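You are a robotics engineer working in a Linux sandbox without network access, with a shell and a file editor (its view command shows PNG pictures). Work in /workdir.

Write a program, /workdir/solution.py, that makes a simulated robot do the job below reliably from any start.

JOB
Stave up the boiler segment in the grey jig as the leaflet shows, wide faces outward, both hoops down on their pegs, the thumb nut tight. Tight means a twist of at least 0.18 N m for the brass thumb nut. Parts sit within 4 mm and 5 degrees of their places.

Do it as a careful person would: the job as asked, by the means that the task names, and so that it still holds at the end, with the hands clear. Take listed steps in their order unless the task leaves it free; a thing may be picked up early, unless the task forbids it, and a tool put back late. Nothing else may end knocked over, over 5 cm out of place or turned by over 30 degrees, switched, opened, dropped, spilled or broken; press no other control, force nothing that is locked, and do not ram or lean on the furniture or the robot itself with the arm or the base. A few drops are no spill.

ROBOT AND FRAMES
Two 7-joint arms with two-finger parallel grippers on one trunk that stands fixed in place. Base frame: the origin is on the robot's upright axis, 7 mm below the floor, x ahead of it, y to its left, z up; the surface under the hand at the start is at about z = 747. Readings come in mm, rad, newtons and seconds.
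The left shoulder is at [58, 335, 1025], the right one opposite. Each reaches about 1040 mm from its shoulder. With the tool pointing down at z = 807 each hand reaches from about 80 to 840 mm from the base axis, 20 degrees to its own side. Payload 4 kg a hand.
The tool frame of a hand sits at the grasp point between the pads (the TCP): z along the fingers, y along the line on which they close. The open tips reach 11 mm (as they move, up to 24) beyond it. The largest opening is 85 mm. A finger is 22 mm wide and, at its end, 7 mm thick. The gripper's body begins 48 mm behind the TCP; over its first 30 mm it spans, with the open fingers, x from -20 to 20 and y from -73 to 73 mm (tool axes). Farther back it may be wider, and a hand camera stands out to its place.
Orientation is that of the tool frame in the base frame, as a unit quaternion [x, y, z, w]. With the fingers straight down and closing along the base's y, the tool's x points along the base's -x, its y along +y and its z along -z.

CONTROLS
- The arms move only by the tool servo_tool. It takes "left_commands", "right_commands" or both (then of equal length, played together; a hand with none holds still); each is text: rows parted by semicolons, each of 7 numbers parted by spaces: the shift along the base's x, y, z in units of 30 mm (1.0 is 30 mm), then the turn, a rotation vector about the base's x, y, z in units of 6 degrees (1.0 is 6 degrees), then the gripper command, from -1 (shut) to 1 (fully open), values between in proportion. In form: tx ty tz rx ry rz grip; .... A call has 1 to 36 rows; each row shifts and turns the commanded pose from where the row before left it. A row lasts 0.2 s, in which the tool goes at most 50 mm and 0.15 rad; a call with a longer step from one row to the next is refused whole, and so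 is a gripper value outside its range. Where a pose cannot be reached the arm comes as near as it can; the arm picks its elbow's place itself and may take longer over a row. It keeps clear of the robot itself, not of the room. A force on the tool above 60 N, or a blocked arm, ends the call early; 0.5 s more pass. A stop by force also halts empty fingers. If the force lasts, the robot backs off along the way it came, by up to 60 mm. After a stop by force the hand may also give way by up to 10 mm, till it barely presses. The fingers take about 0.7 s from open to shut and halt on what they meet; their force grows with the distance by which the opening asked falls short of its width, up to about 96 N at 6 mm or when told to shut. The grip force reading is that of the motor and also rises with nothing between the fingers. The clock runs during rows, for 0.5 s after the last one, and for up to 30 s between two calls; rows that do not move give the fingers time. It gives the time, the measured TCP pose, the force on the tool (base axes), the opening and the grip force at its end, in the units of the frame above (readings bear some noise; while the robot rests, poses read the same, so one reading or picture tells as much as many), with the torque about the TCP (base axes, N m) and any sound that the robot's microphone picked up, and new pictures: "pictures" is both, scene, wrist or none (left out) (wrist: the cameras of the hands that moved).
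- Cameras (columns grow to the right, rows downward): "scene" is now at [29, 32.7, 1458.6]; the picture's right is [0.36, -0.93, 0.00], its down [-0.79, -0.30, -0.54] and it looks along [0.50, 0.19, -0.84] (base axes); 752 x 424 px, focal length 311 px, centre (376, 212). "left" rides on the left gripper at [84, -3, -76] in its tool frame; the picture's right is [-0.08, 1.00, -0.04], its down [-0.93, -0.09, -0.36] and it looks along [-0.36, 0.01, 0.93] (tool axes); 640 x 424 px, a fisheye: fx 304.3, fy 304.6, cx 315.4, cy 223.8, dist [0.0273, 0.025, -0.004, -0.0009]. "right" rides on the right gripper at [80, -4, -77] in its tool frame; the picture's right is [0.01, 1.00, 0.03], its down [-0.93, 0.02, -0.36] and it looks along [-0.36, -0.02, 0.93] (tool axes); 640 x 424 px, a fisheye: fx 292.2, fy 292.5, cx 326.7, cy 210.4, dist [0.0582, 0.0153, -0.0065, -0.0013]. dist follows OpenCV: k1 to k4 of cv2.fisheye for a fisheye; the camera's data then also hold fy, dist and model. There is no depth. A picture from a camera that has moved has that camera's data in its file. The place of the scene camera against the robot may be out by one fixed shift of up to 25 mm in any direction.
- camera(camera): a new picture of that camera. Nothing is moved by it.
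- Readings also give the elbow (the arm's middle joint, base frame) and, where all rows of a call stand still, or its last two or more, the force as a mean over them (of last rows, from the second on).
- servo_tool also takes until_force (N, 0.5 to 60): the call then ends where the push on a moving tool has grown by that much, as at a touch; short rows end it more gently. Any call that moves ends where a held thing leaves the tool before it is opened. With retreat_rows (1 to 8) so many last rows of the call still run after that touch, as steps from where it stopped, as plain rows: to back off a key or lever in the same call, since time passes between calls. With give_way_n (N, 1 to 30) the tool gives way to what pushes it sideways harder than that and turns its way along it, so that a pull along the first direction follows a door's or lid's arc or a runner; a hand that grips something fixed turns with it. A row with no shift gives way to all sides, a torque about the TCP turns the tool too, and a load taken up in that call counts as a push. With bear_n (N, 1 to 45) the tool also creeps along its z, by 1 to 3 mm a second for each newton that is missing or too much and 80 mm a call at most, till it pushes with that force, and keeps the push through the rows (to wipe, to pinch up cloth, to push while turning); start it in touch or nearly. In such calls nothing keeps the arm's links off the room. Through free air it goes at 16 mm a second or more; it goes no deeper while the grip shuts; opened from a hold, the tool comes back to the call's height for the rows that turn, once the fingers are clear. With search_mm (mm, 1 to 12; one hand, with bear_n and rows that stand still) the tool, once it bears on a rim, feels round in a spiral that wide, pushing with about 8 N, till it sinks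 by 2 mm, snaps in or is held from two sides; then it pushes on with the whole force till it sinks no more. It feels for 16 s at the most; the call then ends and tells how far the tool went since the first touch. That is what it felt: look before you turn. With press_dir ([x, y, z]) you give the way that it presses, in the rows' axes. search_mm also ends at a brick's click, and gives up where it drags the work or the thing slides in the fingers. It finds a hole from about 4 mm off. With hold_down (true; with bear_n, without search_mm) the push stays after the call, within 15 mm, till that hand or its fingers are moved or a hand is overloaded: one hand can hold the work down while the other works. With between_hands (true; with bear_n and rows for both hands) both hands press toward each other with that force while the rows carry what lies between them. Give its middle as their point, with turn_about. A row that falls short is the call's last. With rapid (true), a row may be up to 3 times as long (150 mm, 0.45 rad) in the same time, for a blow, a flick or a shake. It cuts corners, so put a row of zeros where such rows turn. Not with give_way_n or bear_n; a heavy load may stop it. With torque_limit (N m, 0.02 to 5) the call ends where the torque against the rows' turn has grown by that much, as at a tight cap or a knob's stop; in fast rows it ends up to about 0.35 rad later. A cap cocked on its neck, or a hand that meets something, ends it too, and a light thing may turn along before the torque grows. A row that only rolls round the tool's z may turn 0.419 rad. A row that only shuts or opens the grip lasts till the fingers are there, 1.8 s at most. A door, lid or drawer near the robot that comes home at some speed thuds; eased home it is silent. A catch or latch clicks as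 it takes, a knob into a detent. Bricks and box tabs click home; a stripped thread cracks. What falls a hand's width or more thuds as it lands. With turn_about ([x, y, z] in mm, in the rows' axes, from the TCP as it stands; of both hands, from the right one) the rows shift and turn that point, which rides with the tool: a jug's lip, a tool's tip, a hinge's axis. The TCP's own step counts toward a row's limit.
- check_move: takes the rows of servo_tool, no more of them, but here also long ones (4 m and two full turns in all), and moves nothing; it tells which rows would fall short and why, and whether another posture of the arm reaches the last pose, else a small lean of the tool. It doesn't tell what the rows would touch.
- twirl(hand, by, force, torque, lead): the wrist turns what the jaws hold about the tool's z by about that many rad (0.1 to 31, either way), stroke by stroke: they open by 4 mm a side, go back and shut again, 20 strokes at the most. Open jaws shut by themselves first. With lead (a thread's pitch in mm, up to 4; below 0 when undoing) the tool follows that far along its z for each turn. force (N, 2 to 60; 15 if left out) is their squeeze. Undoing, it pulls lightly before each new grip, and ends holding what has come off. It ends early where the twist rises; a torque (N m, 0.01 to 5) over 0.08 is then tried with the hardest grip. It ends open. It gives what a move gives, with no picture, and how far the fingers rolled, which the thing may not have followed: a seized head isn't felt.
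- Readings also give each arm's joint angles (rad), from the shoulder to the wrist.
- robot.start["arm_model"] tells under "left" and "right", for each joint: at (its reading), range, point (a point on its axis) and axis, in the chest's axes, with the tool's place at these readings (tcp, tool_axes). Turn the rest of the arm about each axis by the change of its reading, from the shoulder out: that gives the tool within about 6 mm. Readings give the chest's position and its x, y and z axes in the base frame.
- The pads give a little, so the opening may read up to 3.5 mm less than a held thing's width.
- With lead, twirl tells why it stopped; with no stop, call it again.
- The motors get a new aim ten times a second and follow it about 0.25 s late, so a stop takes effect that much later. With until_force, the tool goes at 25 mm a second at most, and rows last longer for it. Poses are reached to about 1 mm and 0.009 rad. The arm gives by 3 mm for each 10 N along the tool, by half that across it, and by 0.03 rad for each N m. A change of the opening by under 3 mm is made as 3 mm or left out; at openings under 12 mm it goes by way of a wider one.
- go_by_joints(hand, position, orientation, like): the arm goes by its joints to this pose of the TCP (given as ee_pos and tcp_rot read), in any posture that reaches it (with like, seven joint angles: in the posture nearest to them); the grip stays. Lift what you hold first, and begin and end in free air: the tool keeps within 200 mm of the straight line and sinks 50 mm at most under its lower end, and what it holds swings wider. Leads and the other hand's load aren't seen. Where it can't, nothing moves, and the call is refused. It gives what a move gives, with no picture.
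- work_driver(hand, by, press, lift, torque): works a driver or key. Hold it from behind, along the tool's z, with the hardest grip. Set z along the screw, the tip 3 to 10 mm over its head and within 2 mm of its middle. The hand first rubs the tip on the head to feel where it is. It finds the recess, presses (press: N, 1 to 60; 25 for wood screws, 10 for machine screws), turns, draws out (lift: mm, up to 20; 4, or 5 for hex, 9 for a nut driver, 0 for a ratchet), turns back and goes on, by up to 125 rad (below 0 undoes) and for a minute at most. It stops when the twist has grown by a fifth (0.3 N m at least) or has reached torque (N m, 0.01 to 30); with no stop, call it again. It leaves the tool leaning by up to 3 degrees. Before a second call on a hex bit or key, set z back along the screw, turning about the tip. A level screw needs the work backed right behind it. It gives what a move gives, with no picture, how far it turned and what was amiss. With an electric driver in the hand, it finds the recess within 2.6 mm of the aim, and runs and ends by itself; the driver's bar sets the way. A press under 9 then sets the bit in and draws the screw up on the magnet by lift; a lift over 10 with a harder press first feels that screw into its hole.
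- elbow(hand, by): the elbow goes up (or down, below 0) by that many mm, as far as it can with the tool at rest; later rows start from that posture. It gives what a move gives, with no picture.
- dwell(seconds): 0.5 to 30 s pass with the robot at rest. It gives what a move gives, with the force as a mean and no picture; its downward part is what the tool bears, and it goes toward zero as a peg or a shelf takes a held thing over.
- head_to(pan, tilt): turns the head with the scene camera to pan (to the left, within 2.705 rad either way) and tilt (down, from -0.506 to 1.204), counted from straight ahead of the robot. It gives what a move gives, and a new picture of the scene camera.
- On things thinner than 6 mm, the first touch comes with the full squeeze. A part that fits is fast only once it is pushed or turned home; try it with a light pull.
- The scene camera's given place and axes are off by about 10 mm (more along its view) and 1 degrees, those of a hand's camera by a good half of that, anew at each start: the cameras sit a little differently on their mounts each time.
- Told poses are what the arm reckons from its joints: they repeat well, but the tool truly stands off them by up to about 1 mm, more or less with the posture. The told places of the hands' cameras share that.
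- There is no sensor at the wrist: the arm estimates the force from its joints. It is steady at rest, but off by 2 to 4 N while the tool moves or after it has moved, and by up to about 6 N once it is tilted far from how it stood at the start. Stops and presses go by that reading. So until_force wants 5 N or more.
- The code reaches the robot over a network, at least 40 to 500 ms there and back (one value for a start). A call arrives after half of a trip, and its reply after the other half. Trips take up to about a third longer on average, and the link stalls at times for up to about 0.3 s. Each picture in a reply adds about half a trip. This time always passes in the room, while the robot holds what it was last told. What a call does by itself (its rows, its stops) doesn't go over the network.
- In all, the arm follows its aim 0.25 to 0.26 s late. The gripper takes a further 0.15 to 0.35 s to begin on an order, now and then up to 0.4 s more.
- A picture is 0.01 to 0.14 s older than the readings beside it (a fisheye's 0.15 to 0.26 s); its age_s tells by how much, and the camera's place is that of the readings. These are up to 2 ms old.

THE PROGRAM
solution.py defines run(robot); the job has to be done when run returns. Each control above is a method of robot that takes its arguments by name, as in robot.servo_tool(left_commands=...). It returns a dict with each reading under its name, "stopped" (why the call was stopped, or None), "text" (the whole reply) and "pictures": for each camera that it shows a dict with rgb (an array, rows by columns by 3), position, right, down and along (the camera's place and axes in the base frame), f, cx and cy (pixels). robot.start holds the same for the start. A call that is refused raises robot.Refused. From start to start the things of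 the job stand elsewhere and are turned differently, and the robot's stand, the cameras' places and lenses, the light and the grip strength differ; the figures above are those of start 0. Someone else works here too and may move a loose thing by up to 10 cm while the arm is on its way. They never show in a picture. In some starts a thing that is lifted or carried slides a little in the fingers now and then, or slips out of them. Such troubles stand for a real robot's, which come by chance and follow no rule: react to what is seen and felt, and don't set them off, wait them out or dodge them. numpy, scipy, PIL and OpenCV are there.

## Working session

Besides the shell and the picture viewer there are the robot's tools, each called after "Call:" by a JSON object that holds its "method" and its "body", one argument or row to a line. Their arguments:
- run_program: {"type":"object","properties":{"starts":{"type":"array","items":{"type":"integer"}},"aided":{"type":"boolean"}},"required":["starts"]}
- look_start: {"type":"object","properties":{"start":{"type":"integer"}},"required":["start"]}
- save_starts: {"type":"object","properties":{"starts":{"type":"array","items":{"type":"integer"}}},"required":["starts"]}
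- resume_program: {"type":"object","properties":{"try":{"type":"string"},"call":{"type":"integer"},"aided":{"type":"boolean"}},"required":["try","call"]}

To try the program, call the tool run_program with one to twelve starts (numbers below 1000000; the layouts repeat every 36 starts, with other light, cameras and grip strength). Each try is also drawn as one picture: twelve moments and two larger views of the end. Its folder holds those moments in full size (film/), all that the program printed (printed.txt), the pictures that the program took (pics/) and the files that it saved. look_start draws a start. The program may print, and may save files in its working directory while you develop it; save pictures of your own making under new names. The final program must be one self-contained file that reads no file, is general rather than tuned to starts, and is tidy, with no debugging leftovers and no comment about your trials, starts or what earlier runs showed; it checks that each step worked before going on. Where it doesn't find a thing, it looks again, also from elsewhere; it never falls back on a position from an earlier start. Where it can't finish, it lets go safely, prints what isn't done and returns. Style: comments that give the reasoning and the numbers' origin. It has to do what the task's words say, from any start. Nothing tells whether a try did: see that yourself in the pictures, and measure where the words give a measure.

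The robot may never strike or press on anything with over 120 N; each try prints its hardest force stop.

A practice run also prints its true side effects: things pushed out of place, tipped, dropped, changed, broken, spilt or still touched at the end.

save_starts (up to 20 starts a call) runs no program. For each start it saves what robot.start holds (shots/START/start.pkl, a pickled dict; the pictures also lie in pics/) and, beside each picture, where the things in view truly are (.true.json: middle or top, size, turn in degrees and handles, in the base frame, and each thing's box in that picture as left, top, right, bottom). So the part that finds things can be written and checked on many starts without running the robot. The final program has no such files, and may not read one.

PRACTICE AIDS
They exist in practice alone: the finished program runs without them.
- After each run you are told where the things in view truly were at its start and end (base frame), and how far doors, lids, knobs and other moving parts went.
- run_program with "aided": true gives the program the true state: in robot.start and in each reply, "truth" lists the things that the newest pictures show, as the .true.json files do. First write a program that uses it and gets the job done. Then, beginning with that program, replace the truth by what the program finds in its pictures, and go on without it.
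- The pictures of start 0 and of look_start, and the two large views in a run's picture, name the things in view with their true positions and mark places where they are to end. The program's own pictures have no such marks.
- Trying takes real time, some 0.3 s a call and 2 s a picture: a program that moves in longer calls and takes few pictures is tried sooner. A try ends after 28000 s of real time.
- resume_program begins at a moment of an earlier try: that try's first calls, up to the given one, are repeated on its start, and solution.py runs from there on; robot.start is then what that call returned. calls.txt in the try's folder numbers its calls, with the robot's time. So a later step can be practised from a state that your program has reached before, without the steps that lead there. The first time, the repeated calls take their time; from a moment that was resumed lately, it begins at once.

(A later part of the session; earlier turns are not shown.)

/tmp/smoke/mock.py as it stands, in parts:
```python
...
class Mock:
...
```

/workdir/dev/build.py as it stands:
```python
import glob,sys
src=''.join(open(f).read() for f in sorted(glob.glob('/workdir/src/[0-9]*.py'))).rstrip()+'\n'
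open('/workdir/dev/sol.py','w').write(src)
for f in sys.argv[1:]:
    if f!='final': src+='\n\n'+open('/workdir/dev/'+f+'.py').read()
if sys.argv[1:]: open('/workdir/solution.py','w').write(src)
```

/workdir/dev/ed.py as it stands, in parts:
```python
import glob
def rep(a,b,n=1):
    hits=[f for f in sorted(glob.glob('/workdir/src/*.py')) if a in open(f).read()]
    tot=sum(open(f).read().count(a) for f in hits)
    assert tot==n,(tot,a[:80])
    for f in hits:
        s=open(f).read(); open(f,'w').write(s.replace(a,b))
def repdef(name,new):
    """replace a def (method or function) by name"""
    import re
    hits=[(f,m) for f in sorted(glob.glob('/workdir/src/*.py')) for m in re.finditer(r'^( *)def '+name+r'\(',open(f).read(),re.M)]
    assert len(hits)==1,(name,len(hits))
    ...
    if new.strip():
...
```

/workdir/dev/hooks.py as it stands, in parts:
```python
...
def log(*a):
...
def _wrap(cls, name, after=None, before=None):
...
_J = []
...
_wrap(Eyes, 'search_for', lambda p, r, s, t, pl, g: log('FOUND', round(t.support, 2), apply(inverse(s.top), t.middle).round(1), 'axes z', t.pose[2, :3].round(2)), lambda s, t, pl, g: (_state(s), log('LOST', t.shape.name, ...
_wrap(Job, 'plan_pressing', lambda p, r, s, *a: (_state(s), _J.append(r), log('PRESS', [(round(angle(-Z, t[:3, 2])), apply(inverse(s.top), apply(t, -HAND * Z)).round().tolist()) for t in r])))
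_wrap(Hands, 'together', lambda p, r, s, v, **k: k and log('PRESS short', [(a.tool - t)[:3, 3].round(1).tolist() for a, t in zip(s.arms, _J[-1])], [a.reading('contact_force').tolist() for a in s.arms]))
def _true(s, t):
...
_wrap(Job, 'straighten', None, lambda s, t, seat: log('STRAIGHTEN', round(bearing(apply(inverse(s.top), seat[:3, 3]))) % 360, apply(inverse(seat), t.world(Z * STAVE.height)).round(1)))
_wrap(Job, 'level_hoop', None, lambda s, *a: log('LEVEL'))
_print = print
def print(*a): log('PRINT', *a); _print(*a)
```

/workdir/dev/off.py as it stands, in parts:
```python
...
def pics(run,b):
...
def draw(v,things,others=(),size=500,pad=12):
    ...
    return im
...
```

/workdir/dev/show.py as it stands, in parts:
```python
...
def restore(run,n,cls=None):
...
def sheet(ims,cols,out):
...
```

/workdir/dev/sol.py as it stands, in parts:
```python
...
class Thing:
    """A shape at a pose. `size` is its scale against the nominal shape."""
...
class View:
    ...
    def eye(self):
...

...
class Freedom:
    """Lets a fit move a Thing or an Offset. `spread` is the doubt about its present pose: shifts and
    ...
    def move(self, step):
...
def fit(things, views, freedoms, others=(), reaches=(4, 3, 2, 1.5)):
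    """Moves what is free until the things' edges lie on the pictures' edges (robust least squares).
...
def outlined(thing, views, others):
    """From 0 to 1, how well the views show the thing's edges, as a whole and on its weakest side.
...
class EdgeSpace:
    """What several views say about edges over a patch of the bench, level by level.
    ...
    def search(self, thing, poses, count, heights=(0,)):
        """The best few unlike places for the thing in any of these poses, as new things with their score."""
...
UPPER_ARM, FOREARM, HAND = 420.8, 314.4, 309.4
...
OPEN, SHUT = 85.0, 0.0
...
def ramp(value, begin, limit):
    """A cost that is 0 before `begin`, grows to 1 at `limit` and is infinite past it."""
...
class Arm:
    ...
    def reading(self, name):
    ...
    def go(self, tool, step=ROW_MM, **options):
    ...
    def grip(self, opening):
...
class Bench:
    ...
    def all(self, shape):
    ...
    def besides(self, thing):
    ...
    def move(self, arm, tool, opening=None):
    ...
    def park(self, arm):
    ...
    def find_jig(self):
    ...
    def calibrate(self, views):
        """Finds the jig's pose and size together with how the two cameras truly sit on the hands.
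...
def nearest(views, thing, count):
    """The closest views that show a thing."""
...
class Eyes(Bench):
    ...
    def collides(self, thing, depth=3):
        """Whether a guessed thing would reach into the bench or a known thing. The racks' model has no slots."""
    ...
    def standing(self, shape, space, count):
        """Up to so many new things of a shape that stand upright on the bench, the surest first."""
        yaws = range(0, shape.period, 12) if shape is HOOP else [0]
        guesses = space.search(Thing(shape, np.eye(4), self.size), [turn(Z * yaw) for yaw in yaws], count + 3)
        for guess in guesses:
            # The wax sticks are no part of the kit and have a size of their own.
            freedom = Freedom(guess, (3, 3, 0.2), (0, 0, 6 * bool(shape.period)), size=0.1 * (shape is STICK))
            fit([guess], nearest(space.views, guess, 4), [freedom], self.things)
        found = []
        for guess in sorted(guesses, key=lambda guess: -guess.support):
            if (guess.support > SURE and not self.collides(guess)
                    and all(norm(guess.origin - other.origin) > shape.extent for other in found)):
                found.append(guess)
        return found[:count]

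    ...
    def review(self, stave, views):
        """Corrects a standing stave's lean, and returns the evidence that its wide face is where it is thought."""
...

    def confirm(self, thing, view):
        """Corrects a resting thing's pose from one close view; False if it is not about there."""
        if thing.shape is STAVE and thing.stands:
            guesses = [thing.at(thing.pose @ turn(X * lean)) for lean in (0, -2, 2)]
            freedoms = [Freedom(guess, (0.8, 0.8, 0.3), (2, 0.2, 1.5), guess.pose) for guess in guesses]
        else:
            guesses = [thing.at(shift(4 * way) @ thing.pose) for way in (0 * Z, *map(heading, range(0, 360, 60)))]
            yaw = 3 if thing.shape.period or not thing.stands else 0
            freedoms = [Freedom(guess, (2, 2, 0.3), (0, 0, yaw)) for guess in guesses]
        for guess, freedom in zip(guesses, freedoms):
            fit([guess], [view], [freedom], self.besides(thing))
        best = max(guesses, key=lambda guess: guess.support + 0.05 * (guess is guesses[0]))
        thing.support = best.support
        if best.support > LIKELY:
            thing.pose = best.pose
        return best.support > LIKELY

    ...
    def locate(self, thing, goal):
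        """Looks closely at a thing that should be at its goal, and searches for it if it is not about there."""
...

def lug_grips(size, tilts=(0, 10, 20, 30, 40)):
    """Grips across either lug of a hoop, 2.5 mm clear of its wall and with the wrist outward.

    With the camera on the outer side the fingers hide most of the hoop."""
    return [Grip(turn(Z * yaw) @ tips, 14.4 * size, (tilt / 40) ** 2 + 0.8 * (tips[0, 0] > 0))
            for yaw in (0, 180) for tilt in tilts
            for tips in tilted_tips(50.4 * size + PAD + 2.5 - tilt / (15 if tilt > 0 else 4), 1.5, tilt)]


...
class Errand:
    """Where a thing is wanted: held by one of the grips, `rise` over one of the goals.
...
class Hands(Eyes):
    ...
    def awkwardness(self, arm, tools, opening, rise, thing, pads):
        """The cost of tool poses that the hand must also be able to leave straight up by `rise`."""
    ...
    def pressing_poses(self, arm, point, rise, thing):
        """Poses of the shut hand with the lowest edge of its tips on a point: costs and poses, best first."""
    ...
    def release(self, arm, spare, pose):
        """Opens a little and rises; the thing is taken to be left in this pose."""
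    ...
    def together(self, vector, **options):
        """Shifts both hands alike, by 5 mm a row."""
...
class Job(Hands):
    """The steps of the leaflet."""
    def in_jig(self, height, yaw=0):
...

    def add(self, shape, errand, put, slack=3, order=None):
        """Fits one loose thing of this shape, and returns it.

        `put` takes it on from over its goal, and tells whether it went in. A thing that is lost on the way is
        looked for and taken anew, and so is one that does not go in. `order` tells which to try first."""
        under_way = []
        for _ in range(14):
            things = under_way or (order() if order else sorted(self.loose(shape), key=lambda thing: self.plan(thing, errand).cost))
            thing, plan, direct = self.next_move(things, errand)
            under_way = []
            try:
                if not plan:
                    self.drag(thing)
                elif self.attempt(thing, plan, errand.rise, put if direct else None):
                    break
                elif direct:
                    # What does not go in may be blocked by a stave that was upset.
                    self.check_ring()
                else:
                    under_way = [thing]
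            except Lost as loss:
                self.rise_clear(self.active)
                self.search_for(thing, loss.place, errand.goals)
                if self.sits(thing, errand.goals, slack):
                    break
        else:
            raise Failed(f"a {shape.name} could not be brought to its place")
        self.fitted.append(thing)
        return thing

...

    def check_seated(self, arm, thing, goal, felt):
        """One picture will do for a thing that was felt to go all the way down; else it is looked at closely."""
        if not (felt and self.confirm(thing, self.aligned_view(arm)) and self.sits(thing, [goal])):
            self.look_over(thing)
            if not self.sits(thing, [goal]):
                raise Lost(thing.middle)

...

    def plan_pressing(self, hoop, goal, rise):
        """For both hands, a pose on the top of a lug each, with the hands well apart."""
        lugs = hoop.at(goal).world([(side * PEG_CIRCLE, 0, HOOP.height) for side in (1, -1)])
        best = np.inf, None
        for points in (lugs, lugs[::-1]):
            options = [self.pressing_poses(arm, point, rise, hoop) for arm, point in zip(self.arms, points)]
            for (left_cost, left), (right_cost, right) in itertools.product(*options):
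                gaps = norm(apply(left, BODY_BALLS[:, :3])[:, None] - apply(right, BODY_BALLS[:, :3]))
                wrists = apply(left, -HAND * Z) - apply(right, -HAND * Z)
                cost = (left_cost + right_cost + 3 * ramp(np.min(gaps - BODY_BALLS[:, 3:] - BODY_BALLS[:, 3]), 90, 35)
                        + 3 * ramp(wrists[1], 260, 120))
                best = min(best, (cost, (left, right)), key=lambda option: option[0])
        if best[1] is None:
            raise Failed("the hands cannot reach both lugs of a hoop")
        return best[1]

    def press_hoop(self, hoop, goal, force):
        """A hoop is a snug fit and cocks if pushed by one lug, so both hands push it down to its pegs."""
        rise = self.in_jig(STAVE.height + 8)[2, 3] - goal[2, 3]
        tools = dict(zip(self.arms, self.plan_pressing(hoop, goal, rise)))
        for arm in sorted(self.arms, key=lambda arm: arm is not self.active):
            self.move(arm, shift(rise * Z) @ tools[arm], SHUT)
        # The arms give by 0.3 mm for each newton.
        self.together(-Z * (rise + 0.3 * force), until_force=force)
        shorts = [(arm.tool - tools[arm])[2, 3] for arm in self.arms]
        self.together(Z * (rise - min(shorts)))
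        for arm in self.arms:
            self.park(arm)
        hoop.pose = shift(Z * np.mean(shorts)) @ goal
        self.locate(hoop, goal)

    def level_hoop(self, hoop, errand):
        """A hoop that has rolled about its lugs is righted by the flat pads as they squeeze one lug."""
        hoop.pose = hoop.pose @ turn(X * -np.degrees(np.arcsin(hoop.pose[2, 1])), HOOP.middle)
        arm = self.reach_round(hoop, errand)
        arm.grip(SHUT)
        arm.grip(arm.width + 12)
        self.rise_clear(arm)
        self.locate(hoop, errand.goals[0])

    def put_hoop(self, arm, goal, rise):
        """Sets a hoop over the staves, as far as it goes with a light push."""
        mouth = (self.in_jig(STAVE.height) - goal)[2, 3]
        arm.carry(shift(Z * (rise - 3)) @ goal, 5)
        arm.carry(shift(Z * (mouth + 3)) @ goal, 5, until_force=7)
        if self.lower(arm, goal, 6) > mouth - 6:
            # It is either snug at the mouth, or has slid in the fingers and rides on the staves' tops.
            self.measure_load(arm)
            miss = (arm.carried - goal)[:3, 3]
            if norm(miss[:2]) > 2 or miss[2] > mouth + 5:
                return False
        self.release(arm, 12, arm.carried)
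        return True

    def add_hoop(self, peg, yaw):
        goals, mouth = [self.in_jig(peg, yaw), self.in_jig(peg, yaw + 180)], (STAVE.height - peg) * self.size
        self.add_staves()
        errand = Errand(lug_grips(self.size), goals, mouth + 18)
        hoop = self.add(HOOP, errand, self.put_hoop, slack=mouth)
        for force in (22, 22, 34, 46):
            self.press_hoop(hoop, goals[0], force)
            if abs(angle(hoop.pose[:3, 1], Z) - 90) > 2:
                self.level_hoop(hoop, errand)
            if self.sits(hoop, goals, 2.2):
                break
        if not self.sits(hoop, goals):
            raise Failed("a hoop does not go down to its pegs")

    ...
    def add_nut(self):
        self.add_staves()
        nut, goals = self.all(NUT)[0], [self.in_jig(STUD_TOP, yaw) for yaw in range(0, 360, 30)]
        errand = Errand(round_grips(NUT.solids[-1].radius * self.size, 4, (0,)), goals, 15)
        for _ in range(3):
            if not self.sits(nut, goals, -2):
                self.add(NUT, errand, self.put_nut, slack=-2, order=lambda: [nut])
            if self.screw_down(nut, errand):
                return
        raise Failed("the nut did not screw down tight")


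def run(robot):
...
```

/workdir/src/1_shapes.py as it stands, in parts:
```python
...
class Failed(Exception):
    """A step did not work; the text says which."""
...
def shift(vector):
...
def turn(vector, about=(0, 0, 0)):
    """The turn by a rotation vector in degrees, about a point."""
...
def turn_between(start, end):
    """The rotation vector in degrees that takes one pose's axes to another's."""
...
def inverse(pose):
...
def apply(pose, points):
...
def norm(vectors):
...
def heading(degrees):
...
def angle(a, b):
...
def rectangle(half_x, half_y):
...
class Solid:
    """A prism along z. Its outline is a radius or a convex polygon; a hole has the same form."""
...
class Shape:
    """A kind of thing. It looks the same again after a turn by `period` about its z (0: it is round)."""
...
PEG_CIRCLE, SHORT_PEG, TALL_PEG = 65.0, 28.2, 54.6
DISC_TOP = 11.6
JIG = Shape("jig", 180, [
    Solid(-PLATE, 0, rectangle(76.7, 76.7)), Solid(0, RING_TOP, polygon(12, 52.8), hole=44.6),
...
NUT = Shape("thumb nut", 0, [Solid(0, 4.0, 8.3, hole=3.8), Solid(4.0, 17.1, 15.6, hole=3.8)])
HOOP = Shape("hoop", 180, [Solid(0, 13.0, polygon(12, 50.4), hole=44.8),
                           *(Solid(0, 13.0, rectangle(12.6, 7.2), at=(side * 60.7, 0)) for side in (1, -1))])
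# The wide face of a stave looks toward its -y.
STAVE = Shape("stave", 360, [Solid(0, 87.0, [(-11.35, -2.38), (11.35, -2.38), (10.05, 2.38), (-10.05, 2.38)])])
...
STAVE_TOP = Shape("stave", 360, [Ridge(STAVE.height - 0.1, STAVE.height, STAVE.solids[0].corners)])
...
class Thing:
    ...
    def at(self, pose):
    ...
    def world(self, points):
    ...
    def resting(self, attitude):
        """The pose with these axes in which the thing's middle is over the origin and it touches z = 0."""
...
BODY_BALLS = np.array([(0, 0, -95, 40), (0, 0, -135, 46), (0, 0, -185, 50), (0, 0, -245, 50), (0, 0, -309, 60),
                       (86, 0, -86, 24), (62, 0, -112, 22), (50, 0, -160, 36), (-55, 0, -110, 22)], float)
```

```bash
cd /workdir/dev && for s in 14 2; do echo == $s; sed -n '/PICK hoop/,$p' ../runs/022_start$s/log.txt | grep 'EXP\|INSPECT\|PRESS \[\|_press/grip' | cut -c1-150 | sed 's/ j \[.*//;s/, /,/g' | head -44; done
```

```text
== 14
EXP [(np.float64(79.8),1)] staves [0] [([-0.6,-0.2,0.4],[-0.1,-0.14,-0.13])]
PRESS [(24,[-85.0,-154.0,362.0]),(24,[85.0,154.0,362.0])]
EXP [(np.float64(79.8),1)] staves [0] [([-2.5,-0.5,2.1],[0.25,-0.15,0.09]),([0.1,0.0,1.3],[-0.18,-0.21,0.17])]
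EXP [(np.float64(79.8),1)] staves [0] [([-2.1,-0.5,2.0],[0.25,-0.09,0.04]),([-0.3,0.1,1.6],[-0.23,-0.04,-0.05])]
EXP [(np.float64(76.8),1)] staves [0] [([-2.1,0.4,5.4],[0.29,-0.08,0.02]),([-1.5,2.4,3.6],[-0.26,-0.25,0.04])]
EXP [(np.float64(69.8),3)] staves [0] [([-3.1,-1.3,4.9],[0.4,-0.21,0.12]),([-0.9,0.7,2.4],[-0.22,-0.2,0.0])]
INSPECT hoop 0.0 > 0.52 [-0.3  0.5 89.7] z [-0.   -0.06  1.  ] true (1.0,0.1,0.1) tilt 3/3
#348 646.6 r servo _press/grip [561.2,16.7,838.9] F [-2.6,0.9,2.0] w 14.7 69.1
EXP [(np.float64(70.8),3)] staves [0] [([-2.6,0.9,2.0],[-0.24,-0.38,0.24])]
EXP [(np.float64(70.8),1)] staves [0,1] [([-2.3,0.1,1.5],[-0.37,-0.08,0.05])]
EXP [(np.float64(69.8),1)] staves [0] [([-3.0,0.2,6.5],[-0.28,-0.09,0.03])]
EXP [(np.float64(65.8),1)] staves [0] [([-3.4,0.5,9.6],[-0.23,-0.33,0.09])]
EXP [(np.float64(59.8),1)] staves [0] [([-3.4,0.7,8.7],[-0.51,-0.5,0.09])]
EXP [(np.float64(53.8),1)] staves [0] [([-3.7,0.2,8.2],[-0.57,-0.46,0.0])]
EXP [(np.float64(46.8),1)] staves [0] [([-2.9,-0.5,8.4],[-0.31,-0.41,0.13])]
EXP [(np.float64(41.8),1)] staves [0] [([-2.5,0.2,8.7],[-0.36,-0.2,0.03])]
EXP [(np.float64(33.8),1)] staves [0] [([-2.0,0.9,7.3],[-0.31,-0.16,-0.07])]
#366 659.0 r servo _press/grip [561.8,16.9,801.9] F [0.2,0.4,1.4] w 26.2 0.1
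EXP [(np.float64(34.8),1)] staves [0] [([0.7,0.9,-0.4],[-0.26,-0.11,-0.04])]
INSPECT hoop 0.0 > 0.68 [ 0.1  0.6 53.1] z [0.01 0.01 1.  ] true (0.3,-0.5,0.6) tilt 1/1
PRESS [(24,[-85.0,-154.0,362.0]),(24,[85.0,154.0,362.0])]
INSPECT hoop 0.0 > 0.71 [ 0.5  0.4 47.5] z [ 0.01 -0.    1.  ] true (0.7,-0.4,0.2) tilt 0/0
EXP [(np.float64(28.8),0)] staves [0] [([-0.1,0.2,2.3],[-0.18,-0.01,-0.14])]
PRESS [(24,[-154.0,-85.0,388.0]),(12,[64.0,58.0,407.0])]
EXP [(np.float64(28.8),0)] staves [0] [([-1.5,-0.1,2.5],[0.19,-0.05,0.05]),([-0.1,0.3,0.8],[-0.3,-0.07,0.17])]
EXP [(np.float64(29.8),1)] staves [0] [([-0.1,1.0,4.0],[0.18,0.12,-0.01]),([-0.9,-0.9,2.6],[-0.1,0.02,0.11])]
EXP [(np.float64(29.8),1)] staves [0] [([-0.4,2.3,5.7],[0.02,0.21,-0.08]),([-0.6,0.3,5.4],[-0.21,0.09,0.28])]
EXP [(np.float64(29.8),1)] staves [0] [([-1.4,0.7,4.1],[0.05,0.13,-0.09]),([0.0,-1.3,6.3],[-0.16,-0.27,0.24])]
EXP [(np.float64(29.8),1)] staves [0] [([-0.1,0.7,4.9],[-0.03,0.27,-0.11]),([-1.4,-1.1,6.5],[-0.23,-0.17,0.15])]
EXP [(np.float64(29.8),1)] staves [0] [([-1.2,0.3,4.4],[0.23,0.02,-0.1]),([-1.5,0.4,4.7],[-0.24,-0.22,0.18])]
EXP [(np.float64(29.8),1)] staves [0] [([-1.8,0.2,5.5],[0.04,-0.1,-0.07]),([-2.4,0.4,6.8],[-0.36,-0.29,0.24])]
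INSPECT hoop 0.0 > 0.68 [-0.1 -0.1 74.9] z [ 0.01 -0.09  1.  ] 
#444 820.3 r servo _press/grip [563.9,-77.3,823.7] F [-0.9,1.0,2.1] w 15.4 68.7
EXP [(np.float64(29.8),1)] staves [0] [([-0.9,1.0,2.1],[-0.22,-0.13,0.25])]
EXP [(np.float64(29.8),1)] staves [0,1] [([-1.2,2.0,1.6],[0.1,-0.22,0.33])]
#448 823.4 r servo _press/grip [562.3,-76.1,823.5] F [-0.9,0.6,1.3] w 27.5 0.0
EXP [(np.float64(29.8),1)] staves [0] [([-0.2,0.4,0.3],[-0.3,0.01,-0.04])]
INSPECT hoop 0.0 > 0.64 [-0.6 -0.2 74.6] z [ 0.01 -0.04  1.  ] 
INSPECT thumb nut 0.64 > 0.58 [-266.8  -49.     9.1] z [0.01 0.   1.  ] true (-0.2,0.4,-0.3) tilt 0/0
== 2
EXP [] staves [0] [([1.2,0.1,0.2],[0.02,0.28,0.08])]
PRESS [(36,[-162.0,-161.0,331.0]),(12,[56.0,55.0,384.0])]
EXP [] staves [0] [([-1.0,0.9,3.8],[0.25,-0.17,0.22]),([0.9,-0.1,-1.3],[-0.06,0.21,-0.1])]
EXP [] staves [0] [([-1.0,2.8,4.0],[0.06,-0.08,0.37]),([0.9,-0.1,-1.1],[0.06,0.16,-0.09])]
EXP [] staves [0] [([-1.0,1.5,8.5],[0.26,-0.21,0.46]),([0.2,0.3,4.7],[0.21,0.24,-0.02])]
EXP [] staves [0] [([-1.2,0.6,8.6],[0.16,-0.23,0.37]),([0.2,0.5,2.1],[0.01,0.17,-0.01])]
INSPECT hoop 0.0 > 0.56 [-0.4  1.3 96.3] z [-0.01 -0.01  1.  ] 
#367 720.8 l servo _press/grip [567.3,72.3,849.2] F [1.2,0.3,3.4] w 15.5 77.9
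EXP [] staves [0] [([1.2,0.3,3.4],[0.08,0.12,0.34])]
EXP [] staves [0] [([-0.3,1.8,4.7],[-0.15,0.1,0.3])]
EXP [] staves [0] [([-0.9,0.5,9.3],[-0.32,0.03,0.17])]
EXP [] staves [0] [([-1.9,2.3,12.0],[-0.22,-0.25,0.39])]
EXP [] staves [0] [([-3.7,3.3,12.0],[-0.21,-0.24,0.15])]
EXP [] staves [0] [([-4.1,4.7,16.2],[-0.35,-0.16,0.18])]
EXP [] staves [0] [([-4.3,4.5,16.2],[-0.4,-0.35,0.25])]
EXP [] staves [0] [([-2.5,3.7,14.8],[-0.19,-0.12,-0.03])]
EXP [] staves [0] [([-4.5,3.4,14.9],[-0.19,-0.14,0.15])]
EXP [] staves [0] [([-5.7,4.2,16.1],[-0.53,0.06,0.29])]
#387 736.8 l servo _press/grip [566.4,72.5,809.0] F [2.0,-1.0,2.9] w 27.3 0.2
EXP [] staves [0] [([2.2,0.0,2.6],[-0.11,0.43,0.02])]
INSPECT hoop 0.0 > 0.66 [-0.5  0.3 65.2] z [ 0.12 -0.01  0.99] 
PRESS [(36,[-162.0,-161.0,331.0]),(12,[56.0,55.0,384.0])]
INSPECT hoop 0.0 > 0.63 [ 0.3  0.7 51.1] z [ 0.01 -0.16  0.99] 
PRESS [(36,[-162.0,-161.0,331.0]),(12,[56.0,55.0,384.0])]
INSPECT hoop 0.0 > 0.63 [-0.1  0.6 50.7] z [ 0.   -0.15  0.99] 
PRESS [(36,[-162.0,-161.0,331.0]),(12,[56.0,55.0,384.0])]
INSPECT hoop 0.0 > 0.62 [-0.1  0.7 50.4] z [ 0.   -0.14  0.99] 
```

```bash
cd /workdir/dev && python3 - <<'EOF'
import glob,re
out=[]
for f in sorted(glob.glob('/workdir/runs/01[2-9]*/log.txt')+glob.glob('/workdir/runs/02*/log.txt')):
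    L=open(f).read().split('\n'); s=None; hoop=None; inj=''
    for i,l in enumerate(L):
        if l.startswith('SURVEY'): s=float(l.split()[2])
        if l.startswith('PICK'):
            hoop=None; inj=''
            if 'hoop' in l: z=float(re.search(r'to \[(.*)\]',l)[1].split()[2]); hoop=(87-(28.2 if z<55 else 54.6))*s
        if l.startswith('INJ'): inj='*'
        if hoop and 'lower/carry' in l and L[i+1].startswith('     off'): out.append('%.1f%s'%(hoop-eval(L[i+1][8:])[2]+3,inj)); inj=''
print(*out)
EOF
```

```text
57.5 31.0 5.5 24.5 33.0 24.2 30.0 33.9 7.0 18.1 21.1 -1.6 5.5 14.3 12.0 55.3 58.6 19.0 30.6 32.0 3.3 17.5 3.9 3.7 -2.9 2.1 2.0 0.8 57.4 31.7 -0.3 39.5 3.9 3.1 4.3 3.8* -1.2 -1.4 0.7 -2.1* -2.2* 4.6 0.6 6.9* -1.1* 1.7 -4.1* 0.3 -8.7 -7.2 4.4 -0.4 -10.9 -11.8 -15.4 -11.0 -10.0 12.7 0.6* 5.5 0.1* 2.5 -2.2* -2.7* 8.0 2.6* 2.9 1.7* 10.3 3.7 1.2 2.5
```

```bash
cd /workdir/dev && python3 - <<'EOF'
from ed import *
repdef('level_hoop','')
repdef('plan_pressing','''
    def plan_pressing(self, hoop, goal, rise):
        """The arms and their tool poses at the goal: the first holds one lug, the second presses on the other."""
        grips, best = lug_grips(self.size, range(0, 51, 5), (0,)), (np.inf, None)
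        for arms, pose in itertools.product(itertools.permutations(self.arms), (goal, goal @ turn(Z * 180))):
            holds = pose @ [grip.pose for grip in grips]
            costs = self.awkwardness(arms[0], holds, grips[0].opening, rise, hoop, False) + 5 * (1 + holds[:, 2, 2])
            presses = self.pressing_poses(arms[1], hoop.at(pose).world((-PEG_CIRCLE, 0, HOOP.height)), rise, hoop)
            for (cost, hold), (press_cost, press) in itertools.product(zip(costs, holds), presses):
                # The hands have to stay apart, and the wrists on their own sides.
                gaps = norm(apply(hold, BODY_BALLS[:, :3])[:, None] - apply(press, BODY_BALLS[:, :3]))
                wrists = arms[0].outward * (apply(hold, -HAND * Z) - apply(press, -HAND * Z))
                crowding = ramp(np.min(gaps - BODY_BALLS[:, 3:] - BODY_BALLS[:, 3]), 90, 35) + ramp(wrists[1], 260, 120)
                if cost + press_cost + 3 * crowding < best[0]:
                    best = cost + press_cost + 3 * crowding, dict(zip(arms, (hold, press)))
        if not best[1]:
            raise Failed("the hands cannot reach both lugs of a hoop")
        return best[1]
''')
repdef('press_hoop','''
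    def press_hoop(self, hoop, goal, force):
        """Takes a hoop down to its pegs with both hands.

        It is a snug fit: pushed by one lug it cocks, and unless a lug is gripped it rolls about the two."""
        rise = self.in_jig(STAVE.height + 20)[2, 3] - goal[2, 3]
        tools = self.plan_pressing(hoop, goal, rise)
        holder, presser = tools
        for arm in sorted(self.arms, key=lambda arm: arm is not self.active):
            self.move(arm, shift(rise * Z) @ tools[arm], LUG + 16 if arm is holder else SHUT)
        height = (hoop.middle - hoop.at(goal).middle)[2]
        if holder.go(hoop.pose @ inverse(goal) @ tools[holder], 5, until_force=9):
            holder.grip(SHUT)
            holder.go(shift(height * Z) @ tools[holder], 3)
            presser.go(shift(height * Z) @ tools[presser], 5, until_force=force)
            # The arms give by 0.3 mm for each newton.
            self.together(-Z * (height + 0.3 * force), until_force=force)
            holder.grip(LUG + 12)
        self.together(Z * (rise - (holder.tool - tools[holder])[2, 3]))
        for arm in self.arms:
            self.park(arm)
        hoop.pose = shift(Z * height) @ goal
        self.locate(hoop, goal)
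''')
rep('''            self.together(-Z * (height + 0.3 * force), until_force=force)
            holder.grip(LUG + 12)
        self.together(Z * (rise - (holder.tool - tools[holder])[2, 3]))
        for arm in self.arms:
            self.park(arm)
        hoop.pose = shift(Z * height) @ goal
''','''            self.together(-Z * (height + 0.3 * force), until_force=force)
            height = np.mean([(arm.tool - tools[arm])[2, 3] for arm in self.arms])
            hoop.pose = shift(height * Z) @ goal
            holder.grip(LUG + 12)
        self.together(Z * (rise - height))
        for arm in self.arms:
            self.park(arm)
''')
rep('''        self.release(arm, 12, arm.carried)
        return True

    def add_hoop''','''        self.release(arm, 12, arm.carried)
        self.check_seated(arm, hoop, goal, False, slack=mouth + 5, lean=15)
        return True

    def add_hoop''')
rep('''        mouth = (self.in_jig(STAVE.height) - goal)[2, 3]
''','''        hoop, mouth = arm.load, (self.in_jig(STAVE.height) - goal)[2, 3]
''')
rep('''        errand = Errand(lug_grips(self.size), goals, mouth + 18)
        hoop = self.add(HOOP, errand, self.put_hoop, slack=mouth)
        for force in (22, 22, 34, 46):
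            self.press_hoop(hoop, goals[0], force)
            if abs(angle(hoop.pose[:3, 1], Z) - 90) > 2:
                self.level_hoop(hoop, errand)
            if self.sits(hoop, goals, 2.2):
                break
''','''        hoop = self.add(HOOP, Errand(lug_grips(self.size), goals, mouth + 18), self.put_hoop, slack=mouth + 5, lean=15)
        for force in (22, 28, 36, 46):
            self.press_hoop(hoop, min(goals, key=lambda goal: norm(turn_between(goal, hoop.pose))), force)
            if self.sits(hoop, goals, slack=2.2, lean=3.5):
                break
''')
repdef('sits','''
    def sits(self, thing, goals, slack=3, lean=4.5):
        """Whether a thing is at one of the goals, at most `slack` mm above it and turned by at most `lean`.

        The usual limits are a little under the 4 mm and 5 degrees allowed. A stave is judged by its foot: in
        the groove it may lean by 7 degrees, until the hoops hold it."""
        point, lean = (0 * Z, 8) if thing.shape is STAVE else (thing.shape.middle, lean)
        for goal in goals:
            miss = thing.world(point) - thing.at(goal).world(point)
            twist = norm(turn_between(goal, thing.pose)) if thing.shape.period else angle(thing.axis, Z)
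            if norm(miss[:2]) < 3 and miss[2] < slack and twist < lean:
                return True
        return False
''')
rep('''    def add(self, shape, errand, put, slack=3, order=None):''','''    def add(self, shape, errand, put, order=None, **limits):''')
rep('''looked for and taken anew, and so is one that does not go in. `order` tells which to try first."""''','''looked for and taken anew, unless it already `sits` within the limits; so is one that does not go in.
        `order` tells which to try first."""''')
rep('''self.sits(thing, errand.goals, slack)''','''self.sits(thing, errand.goals, **limits)''')
rep('''    def check_seated(self, arm, thing, goal, felt):''','''    def check_seated(self, arm, thing, goal, felt, **limits):''')
rep('''            if not self.sits(thing, [goal]):
                raise Lost''','''            if not self.sits(thing, [goal], **limits):
                raise Lost''')
rep('''self.sits(nut, goals, -2)''','''self.sits(nut, goals, slack=-2)''')
rep('''self.add(NUT, errand, self.put_nut, slack=-2, order=lambda: [nut])''','''self.add(NUT, errand, self.put_nut, order=lambda: [nut], slack=-2)''')
rep('''def lug_grips(size, tilts=(0, 10, 20, 30, 40)):''','''def lug_grips(size, tilts=(0, 10, 20, 30, 40), yaws=(0, 180)):''')
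rep('''tips, 14.4 * size, (tilt / 40) ** 2 + 0.8 * (tips[0, 0] > 0))
            for yaw in (0, 180) for tilt in tilts''','''tips, LUG * size, (tilt / 40) ** 2 + 0.8 * (tips[0, 0] > 0))
            for yaw in yaws for tilt in tilts''')
rep('''DISC_TOP = 11.6
''','''DISC_TOP, LUG = 11.6, 14.4
''')
rep('''rectangle(12.6, 7.2)''','''rectangle(12.6, LUG / 2)''')
s=open('hooks.py').read()
s=s.replace("_wrap(Job, 'level_hoop', None, lambda s, *a: log('LEVEL'))\n","")
s=s.replace("[(round(angle(-Z, t[:3, 2])), apply(inverse(s.top), apply(t, -HAND * Z)).round().tolist()) for t in r]","[(a.side, round(angle(-Z, t[:3, 2])), apply(inverse(s.top), apply(t, -HAND * Z)).round().tolist()) for a, t in r.items()]").replace("for a, t in zip(s.arms, _J[-1])], [a.reading('contact_force').tolist() for a in s.arms]","for a, t in _J[-1].items()], [a.reading('contact_force').tolist() for a in _J[-1]]")
open('hooks.py','w').write(s)
EOF
python3 build.py hooks; sed -n 198,208p ../src/1_shapes.py; ./sm 022 10; grep -c . ../runs/022_start12/log.txt
```

```text
        self.height = self.hull[:, 2].max()
        self.middle = Z * (self.height + self.hull[:, 2].min()) / 2
        self.extent = norm(self.hull - self.middle).max()


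# The kit at its nominal size, as measured with calibrated close-up pictures. Origins lie at the
# middle of the underside; the jig's lies on top of its plate, with x toward a tall peg.
PLATE, RING_TOP, POST_TOP, STUD_TOP = 12.6, 15.7, 96.9, 114.7
PEG_CIRCLE, SHORT_PEG, TALL_PEG = 65.0, 28.2, 54.6
DISC_TOP, LUG = 11.6, 14.4
JIG = Shape("jig", 180, [
== 022_start10 843.9 s cpu 557.76
#47 sleev l0 c0.82 h0.46 low(0.5,0.4,72.5) FEEL[-0.8, -0.4, 0.0] low(0.2,0.5,0.2) c0.78
#97 stave l8 c0.65 (attempt SLIP)
  LOST stave [-212. -31. 129.]
  I stave 0.38 > 0.29 [-99.3 215.8 -3. ] z [-0.9 -0.2 0.0] 
  I stave 0.41 > 0.13 [-296.5 30.8 27.9] z [-1. 0.0 0. ] 
  I stave 0.39 > 0.15 [-78.3 218.6 -4.5] z [-0.9 -0.2 0.0] 
  I stave 0.39 > 0.07 [309. 12.4 58.2] z [0.0 0.0 1. ] 
  PRINT Stopped, since a stave is nowhere to be seen on the bench. Not done: the staves, the upper former, the hoop on the short pegs, the hoop on the tall pegs, the thumb 
56
```

View /workdir/runs/022_start12/film.png

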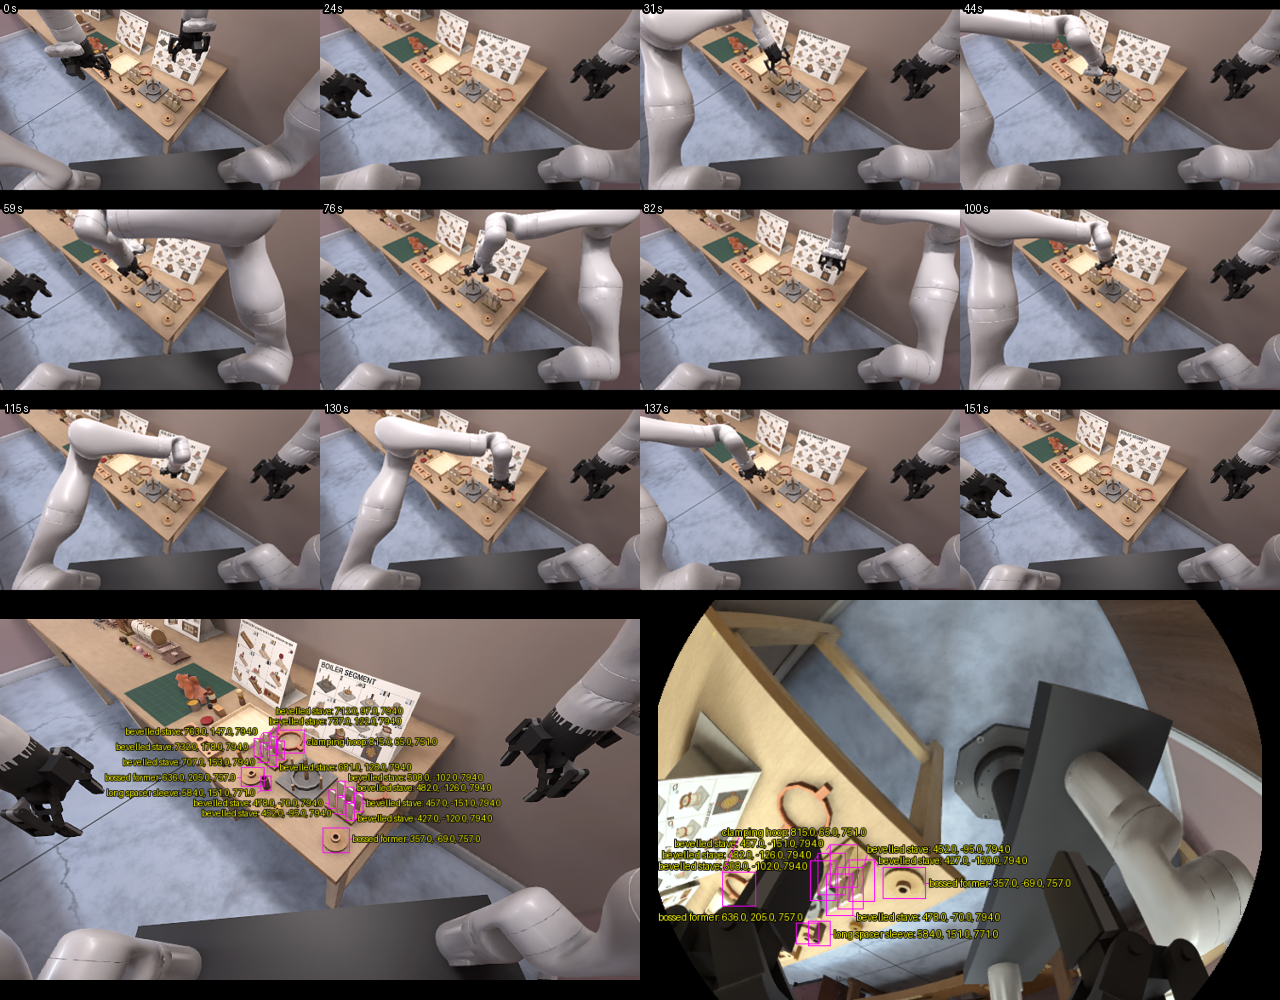

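```bash
cd /workdir/dev && cat > replay.py <<'EOF'
from show import *
def start_of(run):
    """a mock whose first pictures are those of the run"""
    m=Mock(int(run.split('start')[1])%36)
    for h in ('left','right'):
        f=f'/workdir/runs/{run}/pics/000_{h}'
        try: p=json.load(open(f+'.json')); p['rgb']=cv2.imread(f+'.png')[...,::-1]; m.start['pictures'][h]=p
        except OSError: pass
    return m
def survey_views(run):
    b=Job(start_of(run)); b.find_jig(); P=pics(run,b); vs=[P[n]() for n in sorted(P)[:24]]
    b.calibrate([a.first_view for a in b.arms]+vs[:10])
    for v in vs[10:]: fit([b.jig],[v],[Freedom(v.drift,0.6,0.06)],b.things)
    return b,vs
EOF
cat > /tmp/t.py <<'EOF'
from replay import *
b,vs=survey_views('022_start12'); print(b.size,b.jig.support); ims=[]
for wide in ([vs[0],vs[8]]+vs[10:14],[vs[0],vs[8]]+vs[10:]):
    space=EdgeSpace(wide,b.top,(440,310),2.5)
    for i,g in enumerate(space.search(Thing(HOOP,np.eye(4),b.size),[turn(Z*y) for y in range(0,180,12)],5)):
        s0=g.support; V=nearest(wide,g,4); fit([g],V,[Freedom(g,(3,3,.2),(0,0,6))],b.things); print(round(s0,2),round(g.support,2),round(outlined(g,V,b.things),2),apply(inverse(b.top),g.origin),b.collides(g))
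        if i<2 and len(wide)>6: ims+=[draw(v,[g],size=380) for v in V]
sheet(ims,4,'/tmp/a.png')
EOF
python3 - < /tmp/t.py
```

```text
1.0496524839782653 0.8535601883253792
0.64 0.83 0.65 [200.99 118.21   0.09] False
0.49 0.36 0.28 [-194.1   100.3    -0.03] False
0.37 0.64 0.26 [ 1.39 -0.27  0.  ] True
0.22 0.15 0.06 [ 233.69 -111.21   -0.01] False
0.22 0.13 0.0 [ 226.37 -125.25    0.02] False
0.66 0.78 0.63 [200.94 118.32   0.05] False
0.51 0.26 0.24 [-194.64  100.04    0.03] False
0.36 0.55 0.34 [ 0.93  0.15 -0.04] True
0.25 0.08 0.04 [ 234.52 -115.35   -0.01] False
0.22 0.18 0.0 [-340.63  103.29   -0.01] False
```

View /tmp/a.png

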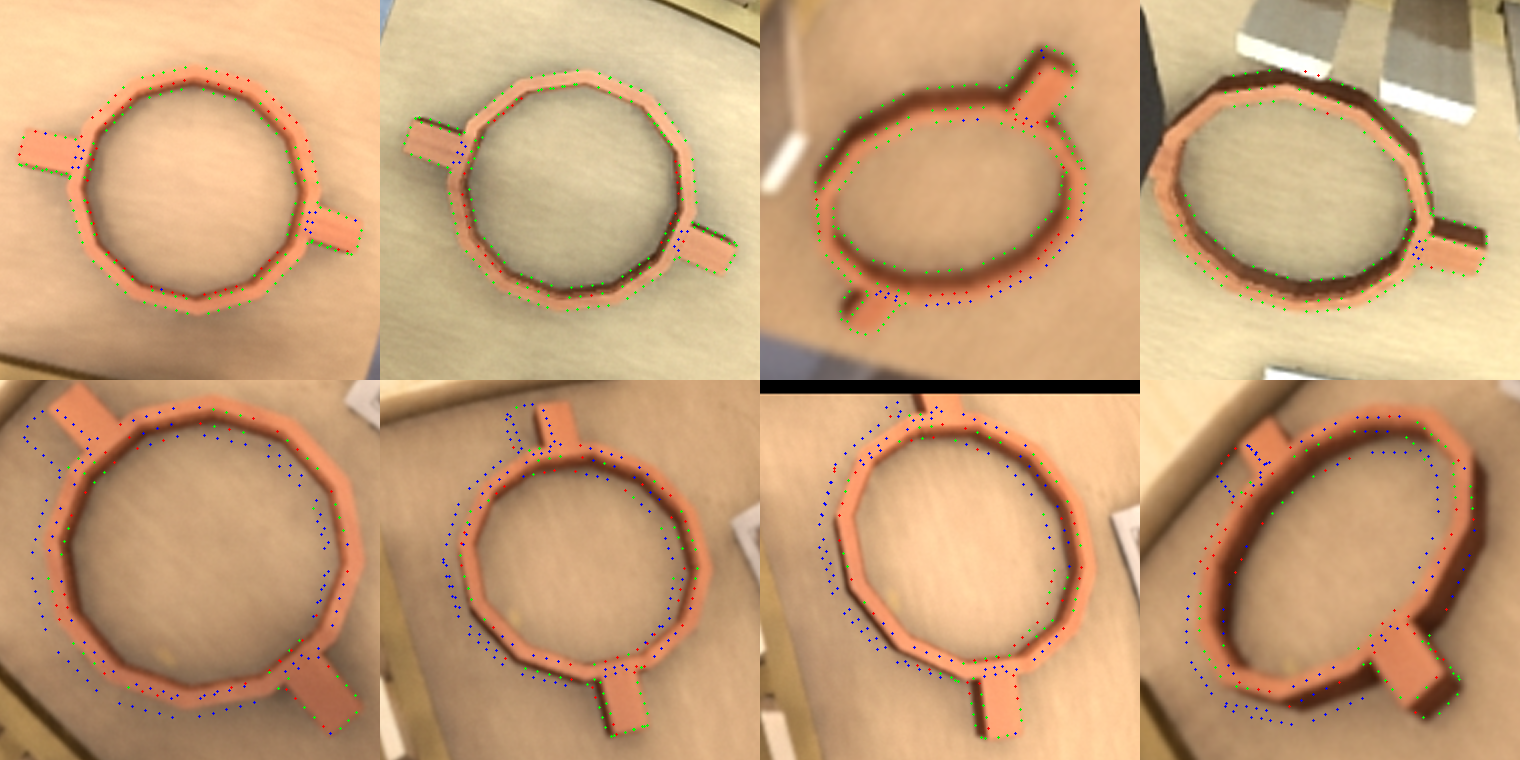

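```bash
cd /workdir/dev && python3 - <<'EOF'
from ed import *
rep('''            fit([guess], nearest(space.views, guess, 4), [freedom], self.things)
''','''            views = nearest(space.views, guess, 4)
            fit([guess], views, [freedom], self.things)
            self.confirm(guess, *views)
''')
rep('''    def confirm(self, thing, view):
        """Corrects a resting thing's pose from one close view; False if it is not about there."""''','''    def confirm(self, thing, *views):
        """Corrects a resting thing's pose by the best of several fits; False if it is not about there."""''')
rep('''            fit([guess], [view], [freedom], self.besides(thing))''','''            fit([guess], views, [freedom], self.besides(thing))''')
EOF
python3 build.py hooks; sed -n '/^LOST/,$p' ../runs/022_start10/log.txt | grep camer | head -6 | cut -d' ' -f1 | xargs; python3 show.py /tmp/a.png 022_10:107,109,111,113,115,117 -r 80 -z 35 -s 420 -p=-225,30 -c 3 2>&1 | tail -1;  python3 show.py /tmp/a.png 022_10:107,109,111,113,115,117 -r 80 -z 35 -s 420 -p '(-200,-30)' -c 3
```

```text
#109 #111 #113 #115 #117 #119
ValueError: not enough values to unpack (expected 2, got 1)
```

View /tmp/a.png

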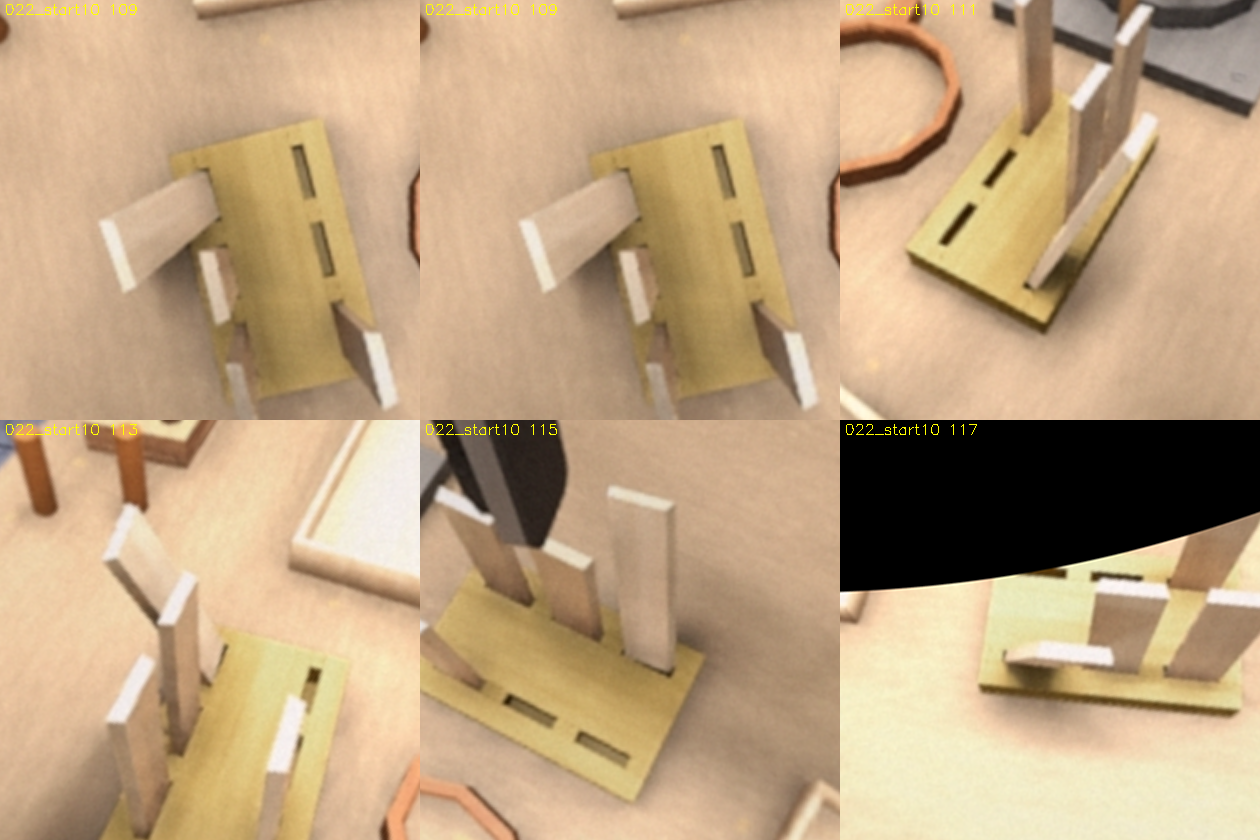

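```bash
cd /workdir/dev && sed -n '/^class Ridge/,/^class Shape/p' ../src/1_shapes.py; cat > /tmp/t.py <<'EOF'
from show import *
STUBS=[Shape("stave",360,[Solid(STAVE.height-l,STAVE.height,STAVE.solids[0].corners)]) for l in (14,28,52)]
def case(run,n0,place):
    b=restore(run,n0); P=pics(run,b); views=[P[n]() for n in sorted(P) if n>n0][:0]+[P[n]() for n in [n for n in sorted(P) if n>n0][:6]]
    for v in views: fit([b.jig],[v],[Freedom(v.drift,0.6,0.06)],b.things)
    place=apply(b.top,np.r_[place,0])
    for st in b.all(STAVE):
        if norm(st.origin-place)<150: b.review(st,views)
    return b,views,EdgeSpace(views,shift(place),130+STAVE.extent,3,b.things)
for c in (('020_start2',205,(21,37)),('022_start10',107,(-212,-31))):
    b,views,space=case(*c); print(len(b.all(STAVE))); t=time.time()
    top=Thing(STAVE_TOP,np.eye(4),b.size)
    tops=space.search(top,[top.resting(turn(Z*y)@turn(Y*a)) for y in range(0,180,15) for a in (-25,0,25)],8,range(57,118,3)); print(time.time()-t)
    for q in tops:
        out=[]
        for lean in [0*Z]+[25*heading(w) for w in range(0,360,60)]:
            g=Thing(STAVE,turn(lean,q.middle)@q.pose,b.size)
            for g.shape in (*STUBS,STAVE): fit([g],views,[Freedom(g,2,15)],b.things,(5,4,3))
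            fit([g],views,[Freedom(g,3,8)],b.things,(5,4,3,2,1.5)); out.append(round(outlined(g,views,b.things),2))
        print(round(q.support,2),apply(inverse(b.top),q.middle).round(),np.array(out),round(time.time()-t))
EOF
python3 - < /tmp/t.py
```

```text
class Ridge(Solid):
    """A slat of which only the two long edges of its top are looked for."""

    def edges(self, eye):
        return np.array([(part * x, y, self.top, *X) for x, y in self.corners[1:3]
                         for part in np.linspace(-0.8, 0.8, 8)])


class Shape:
11
1.3644537925720215
0.93 [-159.   54.  122.] [0.13 0.2  0.09 0.19 0.06 0.09 0.19] 2
0.89 [-165.   47.  117.] [0.09 0.15 0.16 0.17 0.09 0.08 0.02] 3
0.87 [-70. 186.  65.] [0.08 0.   0.09 0.11 0.07 0.06 0.08] 4
0.84 [-186.   10.  122.] [0.15 0.17 0.18 0.15 0.15 0.   0.  ] 5
0.79 [-145.   96.   72.] [0.15 0.1  0.09 0.16 0.   0.   0.  ] 6
0.77 [-138.   91.   84.] [0.14 0.12 0.1  0.11 0.11 0.1  0.  ] 7
0.77 [-22. 248.  57.] [0.22 0.23 0.02 0.24 0.25 0.34 0.21] 8
0.77 [-213.    9.   95.] [0.21 0.23 0.22 0.   0.1  0.08 0.09] 9
11
1.3131146430969238
0.8 [-353.    1.   62.] [0.15 0.16 0.13 0.1  0.16 0.11 0.19] 2
0.76 [-399.    5.   62.] [0.2  0.22 0.23 0.1  0.19 0.29 0.16] 3
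0.73 [-355.    3.   74.] [0.18 0.2  0.   0.1  0.09 0.15 0.17] 4
0.73 [-255.  115.  122.] [0.06 0.01 0.15 0.09 0.15 0.16 0.13] 5
0.71 [-217.  158.   77.] [0.08 0.09 0.03 0.02 0.03 0.   0.  ] 6
0.71 [-421.  -20.  116.] [0.05 0.07 0.07 0.   0.03 0.1  0.23] 7
0.68 [-425.  -25.  111.] [0.05 0.01 0.   0.11 0.11 0.04 0.01] 8
0.66 [-219.  147.   86.] [0.08 0.05 0.04 0.01 0.06 0.   0.  ] 9
```

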